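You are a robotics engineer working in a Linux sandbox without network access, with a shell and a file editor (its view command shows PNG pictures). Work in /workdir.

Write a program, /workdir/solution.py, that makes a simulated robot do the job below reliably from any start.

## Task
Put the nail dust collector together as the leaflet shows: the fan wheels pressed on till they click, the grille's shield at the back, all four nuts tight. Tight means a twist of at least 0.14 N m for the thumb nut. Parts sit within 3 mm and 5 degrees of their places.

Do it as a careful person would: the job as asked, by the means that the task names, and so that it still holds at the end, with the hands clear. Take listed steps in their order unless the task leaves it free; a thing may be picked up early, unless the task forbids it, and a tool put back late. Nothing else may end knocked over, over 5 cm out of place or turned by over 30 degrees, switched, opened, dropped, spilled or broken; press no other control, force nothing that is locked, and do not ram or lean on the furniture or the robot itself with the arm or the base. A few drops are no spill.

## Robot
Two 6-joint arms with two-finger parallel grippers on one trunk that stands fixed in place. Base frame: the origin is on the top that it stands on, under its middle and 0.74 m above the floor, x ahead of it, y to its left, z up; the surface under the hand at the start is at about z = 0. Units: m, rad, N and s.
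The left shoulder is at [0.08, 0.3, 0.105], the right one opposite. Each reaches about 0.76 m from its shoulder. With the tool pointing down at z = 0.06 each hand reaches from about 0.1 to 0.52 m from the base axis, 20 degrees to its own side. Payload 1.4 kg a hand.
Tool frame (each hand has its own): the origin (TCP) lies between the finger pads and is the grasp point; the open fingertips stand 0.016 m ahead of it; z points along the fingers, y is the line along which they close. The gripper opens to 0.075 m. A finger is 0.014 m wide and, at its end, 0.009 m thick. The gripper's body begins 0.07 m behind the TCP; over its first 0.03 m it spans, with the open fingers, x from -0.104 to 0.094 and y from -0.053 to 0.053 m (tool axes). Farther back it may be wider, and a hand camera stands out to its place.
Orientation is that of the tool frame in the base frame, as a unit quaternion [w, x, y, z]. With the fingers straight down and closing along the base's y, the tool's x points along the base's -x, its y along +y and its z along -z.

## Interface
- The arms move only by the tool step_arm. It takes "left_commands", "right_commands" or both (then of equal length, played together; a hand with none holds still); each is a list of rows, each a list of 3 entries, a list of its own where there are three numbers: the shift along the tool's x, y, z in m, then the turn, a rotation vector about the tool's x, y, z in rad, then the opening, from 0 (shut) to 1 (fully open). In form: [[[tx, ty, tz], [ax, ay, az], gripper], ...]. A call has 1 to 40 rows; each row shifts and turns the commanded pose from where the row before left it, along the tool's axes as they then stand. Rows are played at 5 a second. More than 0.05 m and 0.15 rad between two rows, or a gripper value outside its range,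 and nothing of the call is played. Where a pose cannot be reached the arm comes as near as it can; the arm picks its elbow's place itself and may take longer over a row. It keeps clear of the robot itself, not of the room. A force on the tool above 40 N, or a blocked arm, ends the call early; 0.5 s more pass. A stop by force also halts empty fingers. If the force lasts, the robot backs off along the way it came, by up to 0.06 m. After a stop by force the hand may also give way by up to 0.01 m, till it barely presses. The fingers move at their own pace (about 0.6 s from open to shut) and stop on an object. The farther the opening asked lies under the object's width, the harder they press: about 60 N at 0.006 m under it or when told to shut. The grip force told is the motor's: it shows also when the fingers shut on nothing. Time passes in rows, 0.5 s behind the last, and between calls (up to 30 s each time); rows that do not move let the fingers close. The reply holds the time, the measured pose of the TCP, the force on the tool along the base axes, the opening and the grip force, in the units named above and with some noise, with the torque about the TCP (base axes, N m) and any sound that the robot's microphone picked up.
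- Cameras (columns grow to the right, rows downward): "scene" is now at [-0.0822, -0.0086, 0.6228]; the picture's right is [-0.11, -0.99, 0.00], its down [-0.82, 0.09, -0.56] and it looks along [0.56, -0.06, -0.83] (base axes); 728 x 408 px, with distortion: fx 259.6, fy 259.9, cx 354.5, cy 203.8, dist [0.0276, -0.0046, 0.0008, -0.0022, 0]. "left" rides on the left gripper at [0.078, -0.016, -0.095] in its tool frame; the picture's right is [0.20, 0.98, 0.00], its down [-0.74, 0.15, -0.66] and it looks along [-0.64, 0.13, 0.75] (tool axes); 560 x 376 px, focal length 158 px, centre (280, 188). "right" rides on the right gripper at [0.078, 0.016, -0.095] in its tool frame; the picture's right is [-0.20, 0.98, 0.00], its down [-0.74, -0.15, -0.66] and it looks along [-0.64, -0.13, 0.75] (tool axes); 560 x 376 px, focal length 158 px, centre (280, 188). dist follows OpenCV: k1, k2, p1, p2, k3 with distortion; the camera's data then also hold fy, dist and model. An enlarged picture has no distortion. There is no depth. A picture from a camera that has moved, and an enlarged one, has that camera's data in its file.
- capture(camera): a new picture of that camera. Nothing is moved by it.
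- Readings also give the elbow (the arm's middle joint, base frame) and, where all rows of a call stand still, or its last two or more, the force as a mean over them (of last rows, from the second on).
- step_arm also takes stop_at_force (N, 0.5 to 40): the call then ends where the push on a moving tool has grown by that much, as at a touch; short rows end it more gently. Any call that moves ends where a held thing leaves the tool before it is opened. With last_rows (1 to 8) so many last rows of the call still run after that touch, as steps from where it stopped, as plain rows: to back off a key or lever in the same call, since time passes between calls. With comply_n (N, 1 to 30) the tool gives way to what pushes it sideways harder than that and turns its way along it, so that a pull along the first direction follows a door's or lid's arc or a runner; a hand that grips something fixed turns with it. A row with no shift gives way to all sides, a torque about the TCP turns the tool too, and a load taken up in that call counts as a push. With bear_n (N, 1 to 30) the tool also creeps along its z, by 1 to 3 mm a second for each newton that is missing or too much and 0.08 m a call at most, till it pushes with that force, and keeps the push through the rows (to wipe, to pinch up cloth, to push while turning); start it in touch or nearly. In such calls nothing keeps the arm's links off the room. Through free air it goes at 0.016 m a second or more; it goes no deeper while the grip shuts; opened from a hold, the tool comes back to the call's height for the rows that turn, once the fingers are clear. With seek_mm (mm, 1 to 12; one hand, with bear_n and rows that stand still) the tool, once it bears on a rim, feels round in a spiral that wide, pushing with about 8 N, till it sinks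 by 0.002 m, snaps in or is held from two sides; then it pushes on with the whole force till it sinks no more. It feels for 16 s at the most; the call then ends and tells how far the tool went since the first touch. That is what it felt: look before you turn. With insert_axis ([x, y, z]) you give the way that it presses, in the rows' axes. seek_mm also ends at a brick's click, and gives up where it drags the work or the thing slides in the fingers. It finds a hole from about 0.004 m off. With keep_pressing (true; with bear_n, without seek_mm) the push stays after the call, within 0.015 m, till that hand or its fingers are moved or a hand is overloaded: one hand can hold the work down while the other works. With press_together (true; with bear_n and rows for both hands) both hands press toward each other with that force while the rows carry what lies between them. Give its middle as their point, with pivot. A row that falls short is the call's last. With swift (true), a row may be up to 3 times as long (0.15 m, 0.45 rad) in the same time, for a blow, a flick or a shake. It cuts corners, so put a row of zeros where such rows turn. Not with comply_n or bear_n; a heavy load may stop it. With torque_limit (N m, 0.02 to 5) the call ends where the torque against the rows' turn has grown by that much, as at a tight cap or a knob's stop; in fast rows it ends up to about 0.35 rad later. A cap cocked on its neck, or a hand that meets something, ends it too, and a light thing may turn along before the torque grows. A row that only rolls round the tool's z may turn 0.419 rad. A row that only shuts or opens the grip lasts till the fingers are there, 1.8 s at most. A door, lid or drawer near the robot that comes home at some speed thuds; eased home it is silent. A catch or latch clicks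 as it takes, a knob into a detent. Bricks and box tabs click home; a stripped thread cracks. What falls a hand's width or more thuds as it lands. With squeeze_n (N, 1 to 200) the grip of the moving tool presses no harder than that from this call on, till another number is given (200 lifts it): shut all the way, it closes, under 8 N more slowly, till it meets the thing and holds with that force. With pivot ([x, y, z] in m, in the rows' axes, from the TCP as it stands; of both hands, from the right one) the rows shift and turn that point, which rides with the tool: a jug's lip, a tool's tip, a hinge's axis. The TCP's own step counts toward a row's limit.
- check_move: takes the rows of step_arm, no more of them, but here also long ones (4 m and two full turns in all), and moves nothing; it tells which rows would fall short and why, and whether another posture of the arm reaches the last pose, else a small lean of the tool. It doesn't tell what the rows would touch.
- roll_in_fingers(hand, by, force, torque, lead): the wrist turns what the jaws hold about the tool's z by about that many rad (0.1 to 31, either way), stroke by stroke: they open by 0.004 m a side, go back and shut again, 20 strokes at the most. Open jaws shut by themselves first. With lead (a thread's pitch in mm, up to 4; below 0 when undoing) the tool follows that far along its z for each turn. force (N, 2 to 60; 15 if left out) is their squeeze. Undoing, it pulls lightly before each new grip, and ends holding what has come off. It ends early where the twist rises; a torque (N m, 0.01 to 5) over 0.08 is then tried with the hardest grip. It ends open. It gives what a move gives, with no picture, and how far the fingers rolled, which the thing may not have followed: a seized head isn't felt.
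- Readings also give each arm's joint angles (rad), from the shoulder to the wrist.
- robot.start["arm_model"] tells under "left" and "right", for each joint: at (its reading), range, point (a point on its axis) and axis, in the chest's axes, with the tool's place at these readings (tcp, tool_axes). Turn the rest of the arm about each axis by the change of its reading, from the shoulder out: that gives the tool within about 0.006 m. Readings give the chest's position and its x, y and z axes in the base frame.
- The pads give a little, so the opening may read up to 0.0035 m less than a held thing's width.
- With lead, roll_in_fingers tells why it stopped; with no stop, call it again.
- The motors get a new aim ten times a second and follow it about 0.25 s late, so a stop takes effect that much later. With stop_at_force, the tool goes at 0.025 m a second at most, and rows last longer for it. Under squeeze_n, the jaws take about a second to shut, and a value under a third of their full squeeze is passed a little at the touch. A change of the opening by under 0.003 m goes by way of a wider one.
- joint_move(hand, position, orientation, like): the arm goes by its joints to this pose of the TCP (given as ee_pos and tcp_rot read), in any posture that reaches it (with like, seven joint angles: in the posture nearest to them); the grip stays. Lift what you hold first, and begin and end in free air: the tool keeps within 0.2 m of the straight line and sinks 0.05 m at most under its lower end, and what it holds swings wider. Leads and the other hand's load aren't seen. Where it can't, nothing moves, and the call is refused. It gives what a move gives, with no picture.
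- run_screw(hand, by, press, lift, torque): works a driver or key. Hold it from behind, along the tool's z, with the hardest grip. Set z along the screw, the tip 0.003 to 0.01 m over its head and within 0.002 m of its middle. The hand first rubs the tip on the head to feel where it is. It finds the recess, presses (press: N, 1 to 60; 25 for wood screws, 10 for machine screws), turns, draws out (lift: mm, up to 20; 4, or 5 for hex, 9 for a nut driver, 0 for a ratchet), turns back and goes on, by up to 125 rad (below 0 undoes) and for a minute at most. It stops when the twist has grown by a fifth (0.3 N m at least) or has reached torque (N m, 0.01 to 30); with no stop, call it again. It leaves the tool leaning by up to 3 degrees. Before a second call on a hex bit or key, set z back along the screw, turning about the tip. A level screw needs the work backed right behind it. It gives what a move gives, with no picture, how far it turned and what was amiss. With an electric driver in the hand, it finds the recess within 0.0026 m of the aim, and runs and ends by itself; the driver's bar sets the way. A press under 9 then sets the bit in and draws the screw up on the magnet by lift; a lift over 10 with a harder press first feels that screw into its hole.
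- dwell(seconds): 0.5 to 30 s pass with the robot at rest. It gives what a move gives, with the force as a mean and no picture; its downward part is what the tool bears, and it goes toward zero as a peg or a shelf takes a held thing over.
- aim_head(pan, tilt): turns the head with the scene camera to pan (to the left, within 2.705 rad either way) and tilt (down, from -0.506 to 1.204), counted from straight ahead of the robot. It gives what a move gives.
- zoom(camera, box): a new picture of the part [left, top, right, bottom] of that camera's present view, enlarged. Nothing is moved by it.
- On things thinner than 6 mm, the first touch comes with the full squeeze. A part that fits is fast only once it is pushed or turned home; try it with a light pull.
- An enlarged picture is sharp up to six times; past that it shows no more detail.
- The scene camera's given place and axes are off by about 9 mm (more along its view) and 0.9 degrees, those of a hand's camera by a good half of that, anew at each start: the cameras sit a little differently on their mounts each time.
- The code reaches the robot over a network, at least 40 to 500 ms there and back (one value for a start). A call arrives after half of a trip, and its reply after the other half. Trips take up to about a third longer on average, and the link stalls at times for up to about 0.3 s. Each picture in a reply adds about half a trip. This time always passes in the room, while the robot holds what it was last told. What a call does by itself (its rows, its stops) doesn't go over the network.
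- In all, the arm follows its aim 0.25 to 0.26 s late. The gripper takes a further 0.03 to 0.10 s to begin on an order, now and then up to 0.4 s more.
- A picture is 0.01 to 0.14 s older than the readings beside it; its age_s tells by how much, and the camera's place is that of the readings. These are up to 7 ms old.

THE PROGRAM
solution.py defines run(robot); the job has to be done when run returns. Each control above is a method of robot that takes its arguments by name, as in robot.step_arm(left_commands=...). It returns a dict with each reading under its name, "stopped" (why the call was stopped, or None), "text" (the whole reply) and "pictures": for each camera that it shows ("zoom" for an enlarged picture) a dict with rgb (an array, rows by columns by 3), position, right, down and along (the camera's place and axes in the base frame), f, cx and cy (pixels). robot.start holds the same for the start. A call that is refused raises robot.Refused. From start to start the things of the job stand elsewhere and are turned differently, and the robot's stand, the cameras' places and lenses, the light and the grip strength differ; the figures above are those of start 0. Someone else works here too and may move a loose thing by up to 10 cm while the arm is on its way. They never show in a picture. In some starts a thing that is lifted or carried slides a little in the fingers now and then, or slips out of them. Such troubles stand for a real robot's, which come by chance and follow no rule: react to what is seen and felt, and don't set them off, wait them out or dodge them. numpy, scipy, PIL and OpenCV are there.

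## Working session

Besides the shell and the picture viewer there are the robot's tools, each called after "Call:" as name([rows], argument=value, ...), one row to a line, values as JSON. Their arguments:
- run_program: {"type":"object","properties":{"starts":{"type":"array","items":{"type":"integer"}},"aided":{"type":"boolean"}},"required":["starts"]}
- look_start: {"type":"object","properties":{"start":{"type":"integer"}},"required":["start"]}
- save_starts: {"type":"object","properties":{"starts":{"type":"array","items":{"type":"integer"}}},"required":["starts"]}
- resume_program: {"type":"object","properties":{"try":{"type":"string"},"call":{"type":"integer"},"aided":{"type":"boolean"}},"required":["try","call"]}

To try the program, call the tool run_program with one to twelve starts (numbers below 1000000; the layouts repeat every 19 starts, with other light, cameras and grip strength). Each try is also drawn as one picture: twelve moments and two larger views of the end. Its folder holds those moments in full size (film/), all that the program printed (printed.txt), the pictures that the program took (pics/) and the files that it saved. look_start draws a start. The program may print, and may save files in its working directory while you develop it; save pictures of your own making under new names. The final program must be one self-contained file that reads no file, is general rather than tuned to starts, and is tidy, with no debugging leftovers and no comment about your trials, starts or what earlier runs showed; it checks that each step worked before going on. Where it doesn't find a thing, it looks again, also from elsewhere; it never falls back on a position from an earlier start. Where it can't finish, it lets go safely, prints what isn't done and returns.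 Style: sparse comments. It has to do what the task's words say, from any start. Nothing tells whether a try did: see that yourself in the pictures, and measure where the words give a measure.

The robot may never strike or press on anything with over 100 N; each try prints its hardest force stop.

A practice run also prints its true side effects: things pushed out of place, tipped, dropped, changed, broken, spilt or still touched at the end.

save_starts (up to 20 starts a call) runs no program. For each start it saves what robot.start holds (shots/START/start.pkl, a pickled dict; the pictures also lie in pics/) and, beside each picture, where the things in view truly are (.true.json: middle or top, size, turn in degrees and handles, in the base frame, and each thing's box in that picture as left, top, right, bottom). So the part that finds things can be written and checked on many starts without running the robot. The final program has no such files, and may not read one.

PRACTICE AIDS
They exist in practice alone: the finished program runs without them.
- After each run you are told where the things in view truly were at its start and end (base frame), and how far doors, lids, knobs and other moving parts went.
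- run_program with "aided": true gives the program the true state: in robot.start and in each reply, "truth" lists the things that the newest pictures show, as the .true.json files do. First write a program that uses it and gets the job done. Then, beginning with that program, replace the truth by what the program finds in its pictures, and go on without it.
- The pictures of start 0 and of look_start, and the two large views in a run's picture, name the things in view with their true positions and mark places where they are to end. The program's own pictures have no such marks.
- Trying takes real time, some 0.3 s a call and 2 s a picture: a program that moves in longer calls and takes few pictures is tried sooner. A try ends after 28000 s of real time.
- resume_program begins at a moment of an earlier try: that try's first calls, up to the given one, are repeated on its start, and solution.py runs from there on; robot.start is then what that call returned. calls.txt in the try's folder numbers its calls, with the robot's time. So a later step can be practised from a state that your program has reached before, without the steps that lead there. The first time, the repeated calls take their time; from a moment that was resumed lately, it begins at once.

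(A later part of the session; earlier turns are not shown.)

```bash
cd /workdir; cat src/s7*.py src/s8*.py
```

```text
# ---------------------------------------------------------------- spotting parts by colour and silhouette

SKINS = dict(SHAPES, filter=Shape(*[(x, 0, 3, 84, 8.8) for x in (-38, 38)], *[(0, y, 79, 3, 8.8) for y in (-40.5, 40.5)],
                                  (0, 0, 6.2, 40.3, 20.3)))
TABLE_MIDDLE = np.array([.38, -.28])
WOOD = np.array([.15, .21])
MERIT = dict(case=.24, grille=.33, rest=.2, guard=.34, filter=.14, wheel=.2, motor=.14, nut=.14)


def ramp(x, low, high):
    return np.clip((x - low) / (high - low), 0, 1)


def disc(radius):
    return cv2.getStructuringElement(cv2.MORPH_ELLIPSE, (2 * int(radius) + 1,) * 2)


def evidence(kind, warm, yellow, dark):
    """How much each pixel looks like the part, from log(R/G), log(G/B) and its darkness against the table."""
    gold = ramp(yellow - warm, .2, .4) * ramp(warm, 0, .1)
    black = ramp(dark, .2, .65) * ramp(-yellow, -.3, -.15) * ramp(warm, -.35, -.2)
    return {
        'case': lambda: ramp(-yellow - warm, -.3, -.16) * ramp(warm, -.25, -.15) * ramp(yellow, -.2, -.1),
        'motor': lambda: np.maximum(gold, black),
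        'gold': lambda: gold,
        'wheel': lambda: ramp(-warm - yellow, .1, .5) * ramp(-yellow, .05, .25),
        'guard': lambda: ramp(dark, .15, .6) * ramp(-yellow, -.35, -.15) * ramp(warm, -.2, -.1),
        'filter': lambda: ramp(-warm, .08, .28) * ramp(yellow, -.2, 0),
        'grille': lambda: ramp(warm - .35 * yellow, .14, .25) * ramp(yellow, -.05, .07),
        'nut': lambda: black,
        'rest': lambda: np.maximum(ramp(warm - yellow, .15, .35) * ramp(-yellow, -.12, -.02), .6 * black),
    }[kind]().astype(np.float32)


def hulls(shape, T):
    circle = np.linspace(0, 2 * np.pi, 20, endpoint=False)
    for p in shape.prisms:
        ring = (np.c_[np.cos(circle), np.sin(circle)] * p[2] if len(p) == 4
                else np.array([[1, 1], [1, -1], [-1, -1], [-1, 1]]) * p[2:4]) / 2 + p[:2]
        yield move(T, np.vstack([np.c_[ring, np.full(len(ring), z)] for z in (0, p[-1])]))


def top_view(view, centre, half, cell, level):
    """The picture laid out on a level plane: places, which of them are seen, and their tints against the wood."""
    xy = np.asarray(centre) + cell * np.stack(np.mgrid[-half:half + 1, -half:half + 1], -1)
    X = move(inv(view.T), np.dstack([xy, np.full(xy.shape[:2], level)]))
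    u = view.project(X)
    known = view.shows(u, 0) & (X[..., 2] > .02)
    warm, yellow, light = np.moveaxis(view.sample(view.tints, u), 2, 0)
    wood = known & (np.abs(yellow - warm - .05) < .1) & (np.abs(warm - WOOD[0]) < .13)
    if wood.sum() < 100:
        return xy, known, warm, yellow, np.percentile(view.tints[..., 2], 70) - light
    size = 2 * int(.06 / cell) + 1
    share = cv2.blur(wood.astype(np.float32), (size, size))
    local = (cv2.blur(light * wood, (size, size)) + .03 * np.median(light[wood])) / (share + .03)
    return xy, known, warm + WOOD[0] - np.median(warm[wood]), yellow + WOOD[1] - np.median(yellow[wood]), local - light


def spot(view, kind, centre, radius, floor=0., count=6, yaws=None):
    """Likely places of an upright part within radius of centre, as (score, pose), the best first."""
    shape, eye = SKINS[kind], view.T[:3, 3]
    cell = np.clip(shape.half.max() / 30, .0015, .005)
    level = floor + shape.prisms[0][-1] * .6
    pad = int((np.hypot(*shape.half) + shape.top + .012) / cell)
    xy, known, *tints = top_view(view, centre, int(radius / cell) + pad, cell, level)
    E = evidence(kind, *tints)
    if kind in ('guard', 'grille', 'wheel'):
        E = cv2.morphologyEx(E * known, cv2.MORPH_CLOSE, disc(3 if kind == 'wheel' else 1))
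    E = (E * known).astype(np.float32)
    if yaws is None:
        yaws = [0] if shape.round else np.arange(0, 360 if kind in ('case', 'grille') else 180, 5) * DEG
    scores = []
    for yaw in yaws:
        inside = np.zeros((2 * pad + 1,) * 2, np.uint8)
        for P in hulls(shape, flat(*centre, yaw, floor)):
            cast = eye[:2] + (P[:, :2] - eye[:2]) * (eye[2] - level) / np.maximum(eye[2] - P[:, 2:], .01)
            corners = ((cast - centre) / cell + pad)[:, ::-1] * 16
            cv2.fillConvexPoly(inside, cv2.convexHull(corners.astype(np.int32)), 1, shift=4)
        around = cv2.dilate(inside, disc(4)) - inside
        template = inside / inside.sum() - around / max(around.sum(), 1) * (2 if kind in ('nut', 'motor') else 1)
        scores.append(cv2.matchTemplate(E, template.astype(np.float32), cv2.TM_CCORR))
    best, turn = np.max(scores, 0), np.argmax(scores, 0)
    xy = xy[pad:-pad, pad:-pad]
    best[np.linalg.norm(xy - centre, axis=2) > radius] = 0
    if kind in ('motor', 'nut'):
        gold = cv2.blur(evidence('gold', *tints) * known, (19, 19))[pad:-pad, pad:-pad]
        best *= ramp(gold, .01, .08) if kind == 'motor' else ramp(-gold, -.15, -.05)
    found = []
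    while len(found) < count and best.max() > .15:
        i = np.unravel_index(best.argmax(), best.shape)
        found.append((float(best[i]), flat(*xy[i], yaws[turn[i]], floor)))
        best[np.linalg.norm(xy - xy[i], axis=2) < 1.6 * shape.half.min()] = 0
    return found


def mosaic(tiles, f=1080):
    size = (np.array([1.3, 1.08]) * f).astype(int)
    rgb = np.zeros((size[1], size[0], 3), np.uint8)
    for tile in tiles:
        k = f / tile['f']
        shift = size / 2 - .5 - k * (np.array([tile['cx'], tile['cy']]) - .5)
        cv2.warpAffine(tile['rgb'], np.c_[k * np.eye(2), shift], size.tolist(), rgb, borderMode=cv2.BORDER_TRANSPARENT)
    return View(dict(tiles[0], rgb=rgb, f=f, cx=size[0] / 2, cy=size[1] / 2))


def cover_robot(view, q):
    joints, ball = chain(q)[1], unit(np.random.default_rng(0).normal(size=(60, 3)))
    links = (([*FOOT, 0], joints[1], .04), (joints[1], joints[2], .045), (joints[2], joints[3], .055), (0 * UP, .3 * UP, .045))
    plate = [(FOOT[0] + x, FOOT[1] + y, 0) for x in (-.042, .042) for y in (-.105, .105)]
    for points in [np.vstack([a + ball * radius, b + ball * radius]) for a, b, radius in links] + [plate]:
        X = move(inv(view.T), points)
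        if np.sum(X[:, 2] > .02) > 2:
            view.cover(X[X[:, 2] > .02])


def find(view, kind, centre, radius, others=(), count=1, slack=1.):
    """Up to count parts on the table near a place, by colour and then by their edges, as (merit, pose)."""
    shape, camera, found = SHAPES[kind], inv(view.T), []
    others = [(t.shape, camera @ t.T) for t in others]
    spread = np.r_[.008, .008, np.array([.002, .004, .004]) * slack, .001 if shape.round else .06]
    candidates = spot(view, kind, centre, radius, count=count + 2)
    for score, T in candidates:
        if score < .65 * candidates[:count][-1][0]:
            break
        guesses = [T]
        if shape.top > .025 and not shape.round:
            yaws = yaw_of(T) + np.arange(-12, 13, 2) * DEG
            guesses = [G for flip in ((0,) if kind == 'rest' else (0, np.pi))
                       for _, G in spot(view, kind, T[:2, 3], .08, count=1, yaws=yaws + flip)] or guesses
        span = np.clip(shape.half.max() / 4, .008, .03) * view.f / (camera @ T)[2, 3]
        fits = [locate(view, shape, camera @ G, spread, span, others, rounds=1 - shape.round) for G in guesses]
        T, quality, _ = max(fits, key=lambda fit: fit[1])
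        if .25 < quality < .6 and not shape.round:
            again = locate(view, shape, camera @ levelled(view.T @ T), spread, span, others)
            T, quality = again[:2] if again[1] > quality else (T, quality)
        found.append((score * quality, view.T @ T))
    best = []
    for merit, T in sorted(found, key=lambda f: -f[0]):
        if merit > MERIT[kind] and all(apart(T, other) > 1.6 * shape.half.min() for _, other in best):
            best.append((merit, T))
    return best[:count]


def find_leaflet(view, facing):
    """The leaning board whose outline matches best, among those that face a point."""
    corners = np.array([(-208, -91, 2), (208, -91, 2), (208, 55, 265), (-208, 55, 265), (-208, -91, 2)]) * MM
    P = np.vstack([np.linspace(a, b, n + 2)[1:-1] for a, b, n in zip(corners, corners[1:], (16, 12, 14, 14))])
    along = np.repeat(unit(np.diff(corners, axis=0)), (16, 12, 14, 14), 0)
    camera, centre = inv(view.T), polar(.33, -1.05)
    best = 0, flat(*centre, np.arctan2(*(centre - facing)[::-1]) - np.pi / 2)
    for radius, step, turn, fine in ((.15, .005, 45, 2), (.012, .002, 3, .5)):
        T, grid = best[1], np.arange(-radius, radius, step)
        shifts = np.stack(np.meshgrid(grid, grid, 0), -1).reshape(-1, 1, 3)
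        for yaw in np.arange(-turn, turn, fine) * DEG:
            guess = T @ flat(0, 0, yaw)
            X = move(camera @ guess, P) + shifts @ view.T[:3, :3]
            u = view.project(X)
            normal = unit(view.project(X + along @ (camera @ guess)[:3, :3].T * MM) - u)[..., ::-1] * [-1, 1]
            score = np.where(view.shows(u), view.strength(u, normal), .2).mean(1)
            if score.max() > best[0]:
                best = score.max(), pose(shifts[score.argmax(), 0]) @ guess
    return best[1]


def find_table(view, things):
    """The outline of the wooden top, kept a little inside its edges."""
    cell = .005
    xy, known, warm, yellow, dark = top_view(view, TABLE_MIDDLE, 130, cell, 0.)
    wood = known & (cv2.blur(yellow - warm, (3, 3)) < .12) & (warm + yellow > .15) & (dark < .6)
    wood = cv2.morphologyEx(wood.astype(np.uint8), cv2.MORPH_OPEN, disc(4))
    count, labels, sizes, _ = cv2.connectedComponentsWithStats(cv2.erode(wood, disc(2)))
    points = [xy[labels == 1 + sizes[1:, cv2.CC_STAT_AREA].argmax()]] if count > 1 else []
    points += [footprint(t.shape, t.T, -.005) for t in things] + [[FOOT, (0, 0)]]
    return cv2.convexHull(np.vstack(points).astype(np.float32))[:, 0]


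# ---------------------------------------------------------------- grasps and places

TIP = .016
# Width between the pads, the point that they take (y, z), the top of what they take, and the ways they may close.
HOLDS = {
    'case': (10.4, (-18.6, 52), 65, (0, 180)),
    'motor': (32, (0, 15.5), 20, range(0, 360, 15)),
    'wheel': (23.3, (0, 13), 16, range(0, 360, 15)),
    'guard': (5.2, (0, 12), 22, (90, 270)),
    'filter': (6.2, (0, 15.5), 21, (90, 270)),
    'grille': (3.2, (48.8, 12), 28, (0, 180)),
    'nut': (21.5, (0, 9), 16, range(0, 360, 15)),
    'rest': (44, (0, 20), 33, (0, 180)),
}
# Places in the case, how far above its place a part first meets the case, and from how far it may slide home.
SEATS = {
    'motor': ([(x, y, 5.4) for x, y in WELLS], 11, 6.5),
    'wheel': ([(x, y, 23) for x, y in WELLS], 10, 6),
    'guard': ([(0, 29.5, 40)], 24.8, 0),
    'filter': ([(-43.6, 29.5, 43), (43.6, 29.5, 43)], 21.8, 0),
    'grille': ([(0, 29.5, 64.8)], 14.2, 0),
    'nut': ([(x, y, 67.8) for x, y in STUDS], 11.2, 0),
    'rest': ([(0, -57, 42)], 5, 0),
}
# Where the fingertips may press to drag a part.
PRESS = {
    'motor': [(0, 0, 27.5)],
    'wheel': [(0, 0, 16)],
    'guard': [(x, 0, 2.8) for x in (-60, -35, 35, 60)],
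    'filter': [(-22, 0, 8.8), (22, 0, 8.8)],
    'grille': [(x, 0, 3) for x in (-70, 0, 70)],
    'nut': [(0, 0, 16.4)],
    'rest': [(x, 0, 35) for x in (-60, -30, 0, 30, 60)],
}


def width_of(kind):
    return HOLDS[kind][0] * MM


def turns_of(kind, step=15):
    """The turns about its upright axis that leave a part looking the same."""
    if SHAPES[kind].round:
        return [flat(0, 0, a * DEG) for a in range(0, 360, step)]
    return [np.eye(4)] if kind in ('case', 'grille') else [np.eye(4), flat(0, 0, np.pi)]


def hold(kind, yaw, tilt):
    """The tool's pose in the part's frame."""
    y, z = np.array(HOLDS[kind][1]) * MM
    # Long parts are taken off their middle, so that the camera sees their near end.
    aside = {'grille': .024, 'rest': .016}.get(kind, 0)
    return flat(0, y, yaw, z) @ pose([-aside, 0, 0], DOWN @ rot([0, tilt, 0])) @ pose([0, 0, .005 - TIP])


def strain(q):
    """Grows as the joints near their limits."""
    room = np.minimum(q - Q_LOW, Q_HIGH - q) / [.3, .3, .5, .15, .3, .3]
    return (np.maximum(1 - room, 0) ** 2).sum() * 2 + .15 * abs(q[5])


class Room:
    """Judges tool poses against the things that stand around."""

    def __init__(self, things, fixed, gap, margins=(.004, .008, .012)):
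        self.tight, *self.wider = (Relief(things, fixed, margin) for margin in margins)
        self.hand = hand_points(gap)
        self.sightline = np.linspace([0, 0, TIP], CAMERA[:3, 3], 12)

    def cost(self, T):
        q = ik(T)
        if q is None:
            return np.inf
        P = arm_points(q, self.hand)[0]
        P[:, 2] -= .08 * np.maximum(np.linalg.norm(P - T[:3, 3], axis=1) - .04, 0)
        if self.tight.clearance(P) < 0:
            return np.inf
        crowded = np.mean([relief.clearance(P) < 0 for relief in self.wider])
        return strain(q) + 1.5 * crowded + 2 * (self.tight.clearance(move(T, self.sightline)) < 0)


def near_robot(T):
    return np.hypot(*T[:2, 3]) < .19 or reach_of(T) < .18


def ranked_holds(kind, T, room, most=40):
    """Feasible holds as (cost, tool pose in the part's frame), the cheapest first."""
    options = []
    for tilt in sorted(range(-most, most + 1, 8), key=abs):
        if options and min(o[0] for o in options) < abs(tilt) / 8 - 2 and not near_robot(T):
            break
        holds = [hold(kind, yaw * DEG, tilt * DEG) for yaw in HOLDS[kind][3]]
        options += [(cost + abs(tilt) / 8, G) for G in holds for cost in [room.cost(T @ G)] if cost < np.inf]
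    return sorted(options, key=lambda o: o[0])


def best_turn(kind, place, G, room, step=15):
    """The cost and pose of the easiest way to set a part, held by G, at a place."""
    tool = raised(place, SEATS[kind][2] * MM)
    return min([(room.cost(tool @ turn @ G), place @ turn) for turn in turns_of(kind, step)], key=lambda o: o[0])


def dip(q, depth):
    """The turn of the shoulder alone that lowers the tool by depth; the other joints then stay stuck where they are."""
    return SHOULDER * depth / max(reach_of(fk(q)) - .02, .1)


def lookouts(target, relief, distance, seed=0):
    """Postures from which the hand camera sees a point, as (cost, posture)."""
    random, hand, found = np.random.default_rng(seed), hand_points(OPEN), []
    facing = rot([0, 0, np.arctan2(*(target[:2] - FOOT)[::-1])])
    for side, lean, roll, u, v, far in random.uniform([-.7, -1.35, -1.9, -1, -.8, .85], [.7, .2, 1.9, 1, -.3, 1.25], (2500, 6)):
        R = facing @ rot([side, lean, 0]) @ DOWN @ rot([0, 0, roll])
        ray = CAMERA[:3, :3] @ unit([u, v, 1])
        slant = np.arccos(-R[2] @ ray)
        q = ik(pose(target - R @ (ray * far * distance + CAMERA[:3, 3]), R)) if slant < 1.05 else None
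        if q is None or relief.clearance(arm_points(q, hand)[0]) < .035:
            continue
        hidden = relief.clearance(target - np.outer(np.linspace(.25, 1, 10), R @ ray * distance)) < 0
        found.append((2 * slant ** 2 + u * u + 8 * (v + .5) ** 2 + 3 * hidden + strain(q) / 3, q))
        if len(found) == 70:
            break
    return found


def footprint(shape, T, margin=0.):
    if shape.round:
        a = np.linspace(0, 2 * np.pi, 12, endpoint=False)
        ring = np.c_[np.cos(a), np.sin(a)] * (shape.half + margin)
    else:
        ring = np.array([[1, 1], [1, -1], [-1, -1], [-1, 1]]) * (shape.half + margin)
    return move(T, np.c_[ring, np.zeros(len(ring))])[:, :2].astype(np.float32)


def overlap(a, b):
    return cv2.intersectConvexConvex(a / MM, b / MM)[0]


def inside(hull, points):
    return all(cv2.pointPolygonTest(hull, (float(x), float(y)), False) >= 0 for x, y in points)


def case_places(case, others, fixed, table):
    """Places for the case with every stud in easy reach, and the parts in the way of each; the best first."""
    options = []
    prints = [footprint(t.shape, t.T) for t in others]
    blocked = Relief([], fixed, .03)
    for reach in (.27, .29, .31, .33, .35):
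        for bearing in np.arange(0, 56, 5) * DEG:
            for flip in (0, np.pi):
                for skewed in (0, -12, 12, -24, 24):
                    T = flat(*polar(reach, bearing), bearing + np.pi / 2 + flip + skewed * DEG)
                    far = max(reach_of(T @ pose([x * MM, y * MM, 0])) for x, y in STUDS)
                    if far > .37 or not inside(table, footprint(case.shape, T)) or blocked.at(move(T, case.shape.sole)).any():
                        continue
                    area = footprint(case.shape, T, .022)
                    clash = [t for t, p in zip(others, prints) if overlap(area, p) > 0]
                    cost = (sum({'nut': 1, 'motor': 1, 'wheel': 1.3}.get(t.kind, 20) for t in clash) + abs(skewed) / 30 + abs(reach - .33) * 15
                            + abs(wrap(yaw_of(T) - yaw_of(case.T))) + (flip > 0))
                    options.append((cost, T, clash))
    return sorted(options, key=lambda o: o[0])


def free_places(thing, others, fixed, table, keep_off=()):
    """Clear places on the table for a part as (cost, pose), the best first."""
    taken = (Relief(others, fixed).map > 0).astype(np.uint8)
    outside = np.ones_like(taken)
    cv2.fillConvexPoly(outside, Relief.cell(table)[:, ::-1].astype(np.int32), 0)
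    for area in keep_off:
        cv2.fillConvexPoly(taken, Relief.cell(area)[:, ::-1].astype(np.int32), 1)
    space = cv2.distanceTransform(1 - taken, cv2.DIST_L2, 3) * Relief.CELL
    space = np.minimum(space, cv2.distanceTransform(1 - outside, cv2.DIST_L2, 3) * Relief.CELL + .01) * (1 - outside)
    options = []
    for yaw in [0] if thing.shape.round else np.arange(0, 360, 20) * DEG:
        sole = thing.shape.sole[:, :2] @ rot([0, 0, yaw])[:2, :2].T
        for reach in np.arange(.19, .47, .02):
            for bearing in np.arange(-25, 112, 1.1 / reach) * DEG:
                xy = polar(reach, bearing)
                room = space[tuple(Relief.cell(sole + xy).T)].min()
                if room > .012 and np.hypot(*xy) > .19:
                    options.append((.05 / min(room, .04) + 4 * np.linalg.norm(xy - thing.T[:2, 3])
                                    + 25 * max(abs(reach - .32) - .06, 0), xy, yaw))
    return [(cost, flat(*xy, yaw)) for cost, xy, yaw in sorted(options, key=lambda o: o[0])[:400]]


def plan_drag(thing, others, fixed, table):
    """The shift that best brings a far part to where it can be gripped."""
    relief = Relief(others, fixed, .008)
    room = Room(others, fixed, width_of(thing.kind) + .025, (.008, .016))
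    sole = move(thing.T, thing.shape.sole)
    options = []
    for turn in np.arange(-80, 81, 10) * DEG:
        way = -rot([0, 0, bearing_of(thing.T) + turn])[0] * [1, -1, 0]
        bumps = 0
        for length in np.arange(.02, .33, .02):
            T = pose(way * length) @ thing.T
            heights = relief.at(sole + way * length)
            if heights.max() > .045 or not inside(table, [T[:2, 3]]):
                break
            bumps += np.mean(heights > 0)
            holds = ranked_holds(thing.kind, T, room, 32) if reach_of(T) < .62 else []
            cost = holds[0][0] if holds else 8 + 40 * max(reach_of(T) - .45, 0)
            options.append((cost + 10 * length + 60 * bumps + 3 * (bumps > 0), way * length))
            if cost < 1:
                break
    return min(options, key=lambda o: o[0]) if options else (np.inf, None)


def plan_press(thing, step, room):
    """The pose from which the shut fingertips best press on a part to drag it."""
    facing, options = rot([0, 0, bearing_of(thing.T)]), []
    for point in np.array(PRESS[thing.kind]) * MM:
        touch = move(thing.T, point)
        for tilt in np.arange(0, 70, 5) * DEG:
            for roll in (1.5, -1.5, 0):
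                R = facing @ rot([0, -tilt, 0]) @ DOWN @ rot([0, 0, roll])
                T = pose(touch + (.001 + .009 * np.sin(tilt)) * UP - R[:, 2] * TIP, R)
                cost = room.cost(T) + room.cost(pose(step) @ T)
                options.append((cost + 2 * tilt + (roll == 0) + 20 * np.linalg.norm(touch[:2] - FOOT) + 60 * np.hypot(*point[:2]), T))
    cost, T = min(options, key=lambda o: o[0])
    return T if cost < np.inf else None
```

```bash
cd /workdir; cat src/s9*.py
```

```text
# ---------------------------------------------------------------- the job

PARK = np.array([0, -.35, .85, .3, 1.57, 0])
ORDER = [(kind, i) for kind in ('motor', 'wheel', 'guard', 'filter', 'grille', 'nut', 'rest')
         for i in range(len(SEATS[kind][0]))]


class Eyes:
    """What the robot knows of the table, and the moves that it makes to find out."""

    def __init__(self, robot):
        self.robot, self.arm = robot, Arm(robot)
        self.calibration = Calibration(self.arm)
        self.case = Thing('case', np.eye(4))
        self.things, self.seated = [], {}
        self.fixed, self.table, self.eye = robot_relief(self.arm), None, None
        self.held, self.grip = None, None

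    def others(self, *skip):
        return [t for t in self.things if t is not self.held and t not in skip]

    def loose(self, kind=None):
        return [t for t in self.others(self.case) if t.seat is None and kind in (None, t.kind)]

    def missing(self, kind):
        return len(SEATS[kind][0]) - sum(t.kind == kind for t in self.things)

    def set_case(self, T):
        self.case.T = levelled(T)
        for thing in self.seated.values():
            thing.T = self.case.T @ thing.seat

    def hand(self):
        points = hand_points(max(self.arm.gap, self.arm.opening))
        return points if self.held is None else np.vstack([points, move(inv(self.grip), self.held.shape.sole)])

    def travel(self, goal, pace=.03):
        """Goes to a posture, or as near above it as is safe for a fast move."""
        arm = self.arm
        path = plan_travel(arm.target, goal, self.hand(), self.others(), self.fixed)
        if path is None:
            raise Trouble('no way leads there')
        if arm.adrift:
            arm.follow(path[:1])
            arm.resync()
        # The first joint has some play, so it always arrives from the same side.
        path[-2:, 0] = path[-1, 0] + RUN_UP[0]
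        stopped = arm.follow(list(path), pace) or arm.play([arm.aim - [RUN_UP[0] * k, 0, 0, 0, 0, 0] for k in (.5, 1)])
        if stopped:
            raise Trouble(f'the arm was stopped: {stopped}')

    def occluders(self, view, thing, case=None):
        camera, case = inv(view.T), self.case.T if case is None else case
        near = [(t.shape, case if t is self.case else t.T if t.seat is None else case @ t.seat)
                for t in self.others(thing) if apart(t.T, view.T) < .35 or apart(t.T, thing.T) < .2]
        if self.held is not None and thing is not self.held:
            near.append((self.held.shape, self.arm.tool @ inv(self.grip)))
        return [(shape, camera @ T) for shape, T in near]

    def measure(self, thing, view, T=None, across=.008, depth=.0035, lean=.009, turn=.04):
        """A thing's pose in a hand camera picture, and how well it matches."""
        T = thing.T if T is None else T
        seen = inv(view.T) @ T
        spread = [across, across, depth, lean, lean, .001 if thing.shape.round else turn]
        span = np.clip(2 * across * view.f / max(seen[2, 3], .05), 5, 70)
        seen, quality, _ = locate(view, thing.shape, seen, spread, span, self.occluders(view, thing))
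        note('measure', thing.kind, round(quality, 2), untwist(inv(T) @ view.T @ seen) / MMDEG, pic=(view, thing.shape, seen))
        return view.T @ seen, quality

    def hide(self, view, things):
        for thing in things:
            for points in hulls(thing.shape, thing.T):
                X = move(inv(view.T), points)
                if X[:, 2].min() > .01:
                    view.cover(X)

    def survey(self, anchored=False):
        """Finds all loose parts with the scene camera; anchored, it trusts the case to be where it is known."""
        robot = self.robot
        if self.eye is None:
            self.arm.follow([PARK])
            robot.aim_head(pan=-.45, tilt=.95)
        else:
            self.travel(PARK)
        whole = robot.capture(camera='scene')['pictures']['scene']
        size = np.tile(whole['rgb'].shape[1::-1], 2)
        boxes = [np.array([x - .34, y - .19, x + .34, y + .19]) * whole['f'] + [whole['cx'], whole['cy']] * 2
                 for y in (-.36, 0, .36) for x in (-.32, .32)]
        view = mosaic([robot.zoom(camera='scene', box=np.clip(b, 0, size).tolist())['pictures']['zoom'] for b in boxes])
        first = self.eye is None
        view.T = view.T if first else self.eye
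        cover_robot(view, self.arm.q)
        self.things = [self.case, *self.seated.values()]
        T, quality = (None, 0) if first else self.measure(self.case, view, depth=.005, lean=.01)
        if quality < GOOD:
            anchored = False
            found = find(view, 'case', TABLE_MIDDLE, .5, slack=6 if first else 1)
            if not found:
                raise Trouble('the case is not in sight')
            T = found[0][1]
        if first or anchored:
            view.T = self.eye = (self.case.T if anchored else levelled(T)) @ inv(T) @ view.T
        if not anchored:
            self.set_case(T)
        if first:
            board = View(whole)
            board.T = view.T
            self.leaflet_seen = inv(view.T) @ find_leaflet(board, self.case.T[:2, 3])
        self.leaflet = Thing('leaflet', levelled(view.T @ self.leaflet_seen))
        self.fixed = np.maximum(Relief([self.leaflet], None, .006).map, robot_relief(self.arm))
        self.hide(view, [self.leaflet, *self.things])
        for kind in ('grille', 'rest', 'guard', 'filter', 'wheel', 'motor', 'nut'):
            if self.missing(kind) > 0:
                found = find(view, kind, TABLE_MIDDLE, .5, count=self.missing(kind))
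                self.things += [Thing(kind, levelled(T)) for _, T in found]
                self.hide(view, self.loose(kind))
                note('survey', kind, [(round(m, 2), *(T[:2, 3] / MM).round().tolist()) for m, T in found])
        if first or anchored and not self.seated:
            self.table = find_table(view, self.things)

    def calibrate(self, count):
        """Looks at the case from several sides to learn the arm's errors and the case's place."""
        arm, calibration, case = self.arm, self.calibration, self.case
        calibration.new_stand(case.T)
        relief, hand, random = Relief(self.others(), self.fixed, .03), hand_points(OPEN), np.random.default_rng(0)
        target, facing, postures = move(case.T, [0, .01, .04]), rot([0, 0, bearing_of(case.T)]), []
        for side, lean, roll, u, v, far in random.uniform([-.7, -1.1, -1.7, -.35, -.55, .18], [.7, 0, 1.7, .35, -.35, .27], (4000, 6)):
            R = facing @ rot([side, lean, 0]) @ DOWN @ rot([0, 0, roll])
            ray = CAMERA[:3, :3] @ unit([u, v, 1])
            q = ik(pose(target - R @ (ray * far + CAMERA[:3, 3]), R), -.06) if R[2] @ ray < -.65 else None
            if q is not None and len(postures) < 60 and relief.clearance(arm_points(q, hand)[0]) > .04:
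                postures.append(q)
        failures = 0
        while count:
            q = postures.pop(int(np.argmax([calibration.gain(q) - .15 * np.abs(q - arm.q).sum() for q in postures])))
            self.travel(q + RUN_UP)
            arm.follow([q], .01)
            view = arm.look()
            found = calibration.add(view, self.occluders(view, case))
            note('calibrate', calibration.x[:6] / DEG, calibration.x[6:9] / MM, STAND / MM)
            count, failures = count - found, failures + (not found)
            if failures > 3 or not postures:
                raise Trouble('the case is not where it was')
        self.set_case(calibration.stands[-1])

    def look_at(self, target, distance, attempt=0):
        found = lookouts(target, Relief(self.others(), self.fixed, .015), distance, attempt)
        if not found:
            raise Trouble('no posture gives a view')
        self.travel(min(found, key=lambda o: o[0] + .1 * np.abs(o[1] - self.arm.q).sum())[1])

    def confirm(self, thing):
        """Measures a loose part from here; where someone has moved it, it is looked for round about."""
        T, quality = self.measure(thing, self.arm.look(thing.corners(), .02))
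        if quality < GOOD:
            view = self.arm.look()
            self.hide(view, self.others(thing))
            found = find(view, thing.kind, thing.T[:2, 3], .13)
            note('refind', thing.kind, [(round(m, 2), *(T[:2, 3] / MM).round().tolist()) for m, T in found], pic=(view, thing.shape, inv(view.T) @ (found[0][1] if found else thing.T)))
            if not found:
                if thing is not self.case:
                    self.things.remove(thing)
                raise Trouble(f'the {thing.kind} is not where it was')
            T = found[0][1]
        if thing is self.case:
            self.set_case(T)
        thing.T = levelled(T)
        return T

    def search(self, kind):
        """Looks with the hand camera where the scene camera cannot, and then everywhere else."""
        behind = self.case.T[:2, 3] + unit(self.case.T[:2, 3] - self.eye[:2, 3]) * .15
        places = [polar(.12, -.3), behind] + [polar(r, b) for r, b in ((.2, 1.6), (.36, 1.2), (.3, .5), (.3, -.4), (.5, 0), (.6, -.35))]
        for place in places:
            try:
                self.look_at(np.r_[place, .01], .26)
            except Trouble:
                continue
            view = self.arm.look()
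            self.hide(view, [self.leaflet, *self.others()])
            cover_robot(view, self.arm.q)
            found = find(view, kind, place, .17, count=self.missing(kind))
            note('search', kind, place, [(round(m, 2), *(T[:2, 3] / MM).round().tolist()) for m, T in found], pic=(view, SHAPES[kind], inv(view.T) @ (found[0][1] if found else flat(*place))))
            self.things += [Thing(kind, levelled(T)) for _, T in found]
            if found:
                return
        raise Trouble(f'no {kind} is in sight')


class Hands(Eyes):
    """Picking up, putting down and dragging."""

    def room(self, thing, gap, margins=(.004, .008, .012)):
        return Room(self.others(thing), self.fixed, min(width_of(thing.kind) + gap, OPEN), margins)

    def holds(self, thing, place=None):
        """The holds that suit both the part where it lies and the place, the best first."""
        holds = ranked_holds(thing.kind, thing.T, self.room(thing, .022))
        if near_robot(thing.T):
            allowed = (o for o in holds if self.arm.allows(ik(thing.T @ o[1]), width_of(thing.kind) + .022))
            holds = list(islice(allowed, 4))
        if place is None:
            return holds
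        room = self.seat_room(thing)
        holds = [(cost, G) for cost, G in holds if -.3 < G[2, 0] < .15]
        costs = [(cost + best_turn(thing.kind, place, G, room)[0], G) for cost, G in holds[:24]]
        return sorted([o for o in costs if o[0] < np.inf], key=lambda o: o[0])

    def pick(self, thing, G):
        """Returns False if the part was not where the hold was planned for."""
        arm, kind = self.arm, thing.kind
        planned = thing.T
        q = ik(planned @ G)
        arm.opening = min(width_of(kind) + .022, OPEN)
        self.travel(above(q, .045))
        T = self.confirm(thing)
        if thing.shape.round:
            T = flat(*T[:2, 3], yaw_of(planned), T[2, 3])
        T = levelled(T, np.clip(T[2, 3], -.007, .007))
        q = ik(T @ G, .02)
        if q is None or apart(T, planned) > .008 or abs(wrap(yaw_of(T) - yaw_of(planned))) > .12:
            return False
        # The fingertips find their place above the part, and then the shoulder alone lowers them.
        depth = (HOLDS[kind][2] - HOLDS[kind][1][1] + 7) * MM
        lift = dip(q, depth)
        arm.follow([q - lift + RUN_UP], .015)
        miss = arm.settle(q - lift, tolerance=1.2 * MM)
        if miss > .005:
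            return False
        arm.play(np.linspace(arm.aim, arm.aim + lift, 2 + int(depth / .005))[1:])
        note('at grasp', kind, round(miss / MM, 1), untwist(inv(fk(q)) @ arm.tool) / MMDEG, arm.lag / DEG)
        arm.grip(0)
        offset = untwist(inv(T @ G) @ arm.tool) * [1, 0, 1, 0, 1, 0]
        note('grip', round(arm.gap / MM, 1), arm.reply['right_grip_force'], offset / MMDEG)
        self.held, self.grip = thing, G @ twist(offset)
        if not -.005 < arm.gap - width_of(kind) < .004:
            self.release()
            raise Trouble(f'the fingers missed the {kind}')
        return True

    def check_held(self):
        if self.arm.gap < width_of(self.held.kind) - .005 or self.arm.gap < .0008:
            thing, self.held = self.held, None
            if thing is not self.case:
                self.things.remove(thing)
            raise Trouble(f'the {thing.kind} slipped out')

    def release(self, extra=.016, height=.035):
        thing, arm = self.held, self.arm
        thing.T = levelled(arm.tool @ inv(self.grip)) if thing.seat is None else self.case.T @ thing.seat
        arm.play([(arm.aim + arm.reading) / 2, arm.reading - arm.lag])
        arm.grip(min(width_of(thing.kind) + extra, OPEN))
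        self.held = None
        arm.shift(UP * height)

    def put(self, T):
        arm = self.arm
        q = ik(T @ self.grip, .03)
        arm.shift(UP * .03)
        self.check_held()
        self.travel(above(q, .025))
        self.check_held()
        arm.follow([above(q, .012), q, above(q, -.006)], .008)
        note('put', untwist(inv(T) @ arm.tool @ inv(self.grip)) / MMDEG)
        self.release()

    def stow(self, thing, keep_off=()):
        """Takes a part to a clear place within easy reach."""
        for _ in range(4):
            self.bring_near(thing)
            places = free_places(thing, self.others(thing), self.fixed, self.table, keep_off)
            room = self.room(thing, .018)
            options = []
            for cost, G in self.holds(thing)[:6]:
                for extra, place in places[:150:3]:
                    turns = turns_of(thing.kind, 45) if thing.shape.round else [np.eye(4)]
                    options += [(cost + extra + room.cost(place @ turn @ G), G, place @ turn) for turn in turns]
                    if min(o[0] for o in options) < cost + extra + .5:
                        break
            cost, G, place = min(options, key=lambda o: o[0], default=(np.inf, None, None))
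            if cost == np.inf:
                raise Trouble(f'there is no room for the {thing.kind}')
            note('stow', thing.kind, round(cost, 1), thing.T[:2, 3] / MM, place[:2, 3] / MM)
            if self.pick(thing, G):
                return self.put(place)
        raise Trouble(f'the {thing.kind} does not stay in place')

    def bring_near(self, thing):
        """Drags a part that cannot be gripped well where it lies, after clearing its way if need be."""
        for _ in range(7):
            holds = self.holds(thing)
            now = holds[0][0] if holds else np.inf
            if now < 4.5 or holds and thing.shape.round:
                return
            cost, step = plan_drag(thing, self.others(thing), self.fixed, self.table)
            options = [(cost, None, step)]
            if cost > 5:
                for other in self.loose():
                    if other is not thing and reach_of(other.T) < reach_of(thing.T) and apart(other.T, thing.T) < .4:
                        cost, step = plan_drag(thing, self.others(thing, other), self.fixed, self.table)
                        holds = self.holds(other)
                        options.append((cost + 2 + (min(holds[0][0], 4) if holds else 4) / 2, other, step))
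            cost, other, step = min(options, key=lambda o: o[0])
            note('bring', thing.kind, round(now, 1), [(round(c, 1), o and o.kind) for c, o, _ in options], step)
            if now < cost + 1:
                return
            if step is None:
                break
            if other is None:
                self.drag(thing, step)
            else:
                lane = np.vstack([footprint(thing.shape, T, .02) for T in (thing.T, pose(step) @ thing.T)])
                self.stow(other, [cv2.convexHull(lane)[:, 0]])
        raise Trouble(f'the {thing.kind} is out of reach')

    def drag(self, thing, step):
        arm, planned = self.arm, thing.T
        room = Room(self.others(thing), self.fixed, 0)
        T = plan_press(thing, step, room)
        if T is None:
            raise Trouble(f'the {thing.kind} is out of reach')
        arm.opening = 0
        self.travel(above(ik(T), .035))
        seen = self.confirm(thing)
        q = ik(levelled(seen, seen[2, 3]) @ inv(planned) @ T, .03)
        if q is None or apart(seen, planned) > .012:
            return
        arm.follow([above(q, .012), q], .008)
        arm.play([arm.aim + lead(q, -7 * UP) * k for k in (.3, .6, 1, 1)])
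        start = arm.tool[:3, 3]
        note('pressed', (start - fk(q)[:3, 3]) / MM)
        path, count = [], int(np.linalg.norm(step) / .01) + 1
        for _ in range(count):
            q = shifted(q, step / count)
            path.append(q + lead(q, 3 * unit(step) - 7 * UP))
        arm.follow(path, .008)
        moved = (arm.tool[:3, 3] - start) * [1, 1, 0]
        note('dragged', step / MM, moved / MM)
        arm.play([(arm.aim + arm.reading) / 2, arm.reading])
        arm.shift(UP * .05, .015)
        thing.T = pose(moved) @ thing.T
        self.confirm(thing)

    def move_case(self):
        """Sets the case where the hand can come straight down on every stud."""
        arm, case = self.arm, self.case
        for _ in range(12):
            if max(reach_of(case.T @ pose([x * MM, y * MM, 0])) for x, y in STUDS) < .38:
                return
            holds = self.holds(case)
            for _, place, clash in case_places(case, self.loose(), self.fixed, self.table):
                room = Room(self.others(case, *clash), self.fixed, .03)
                options = [(cost + room.cost(place @ G), G) for cost, G in holds]
                cost, G = min(options, key=lambda o: o[0], default=(np.inf, None))
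                if cost < np.inf:
                    break
            else:
                raise Trouble('there is no room for the case')
            note('case place', round(reach_of(place), 2), round(bearing_of(place) / DEG), round(yaw_of(place) / DEG), [t.kind for t in clash], round(cost, 1))
            if clash:
                for thing in sorted(clash, key=lambda t: -t.shape.half[0]):
                    self.stow(thing, [footprint(case.shape, place, .035)])
                self.survey()
            elif self.pick(case, G):
                self.carry_case(place)
                self.calibrate(3)
                self.survey(anchored=True)
        raise Trouble('the case could not be brought near')

    def carry_case(self, place):
        arm, weight = self.arm, 9 * UP
        start, goal = arm.q, ik(place @ self.grip, .03)
        path = plan_travel(above(start, .02), above(goal, .02), self.hand(), self.others(), self.fixed, .022)
        if path is None:
            self.release()
            raise Trouble('no way leads there')
        arm.play([arm.aim + lead(start, weight) * k for k in (.3, .6, 1)])
        arm.follow([q + lead(q, weight) for q in (start, *path)], .012)
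        note('carried', untwist(inv(place) @ arm.tool @ inv(self.grip)) / MMDEG, arm.gap / MM)
        self.check_held()
        arm.follow([q + lead(q, weight * k) for q, k in ((above(goal, .02), 1), (above(goal, -.003), 1), (goal, 0))], .006)
        self.release()
        self.set_case(self.case.T)
```

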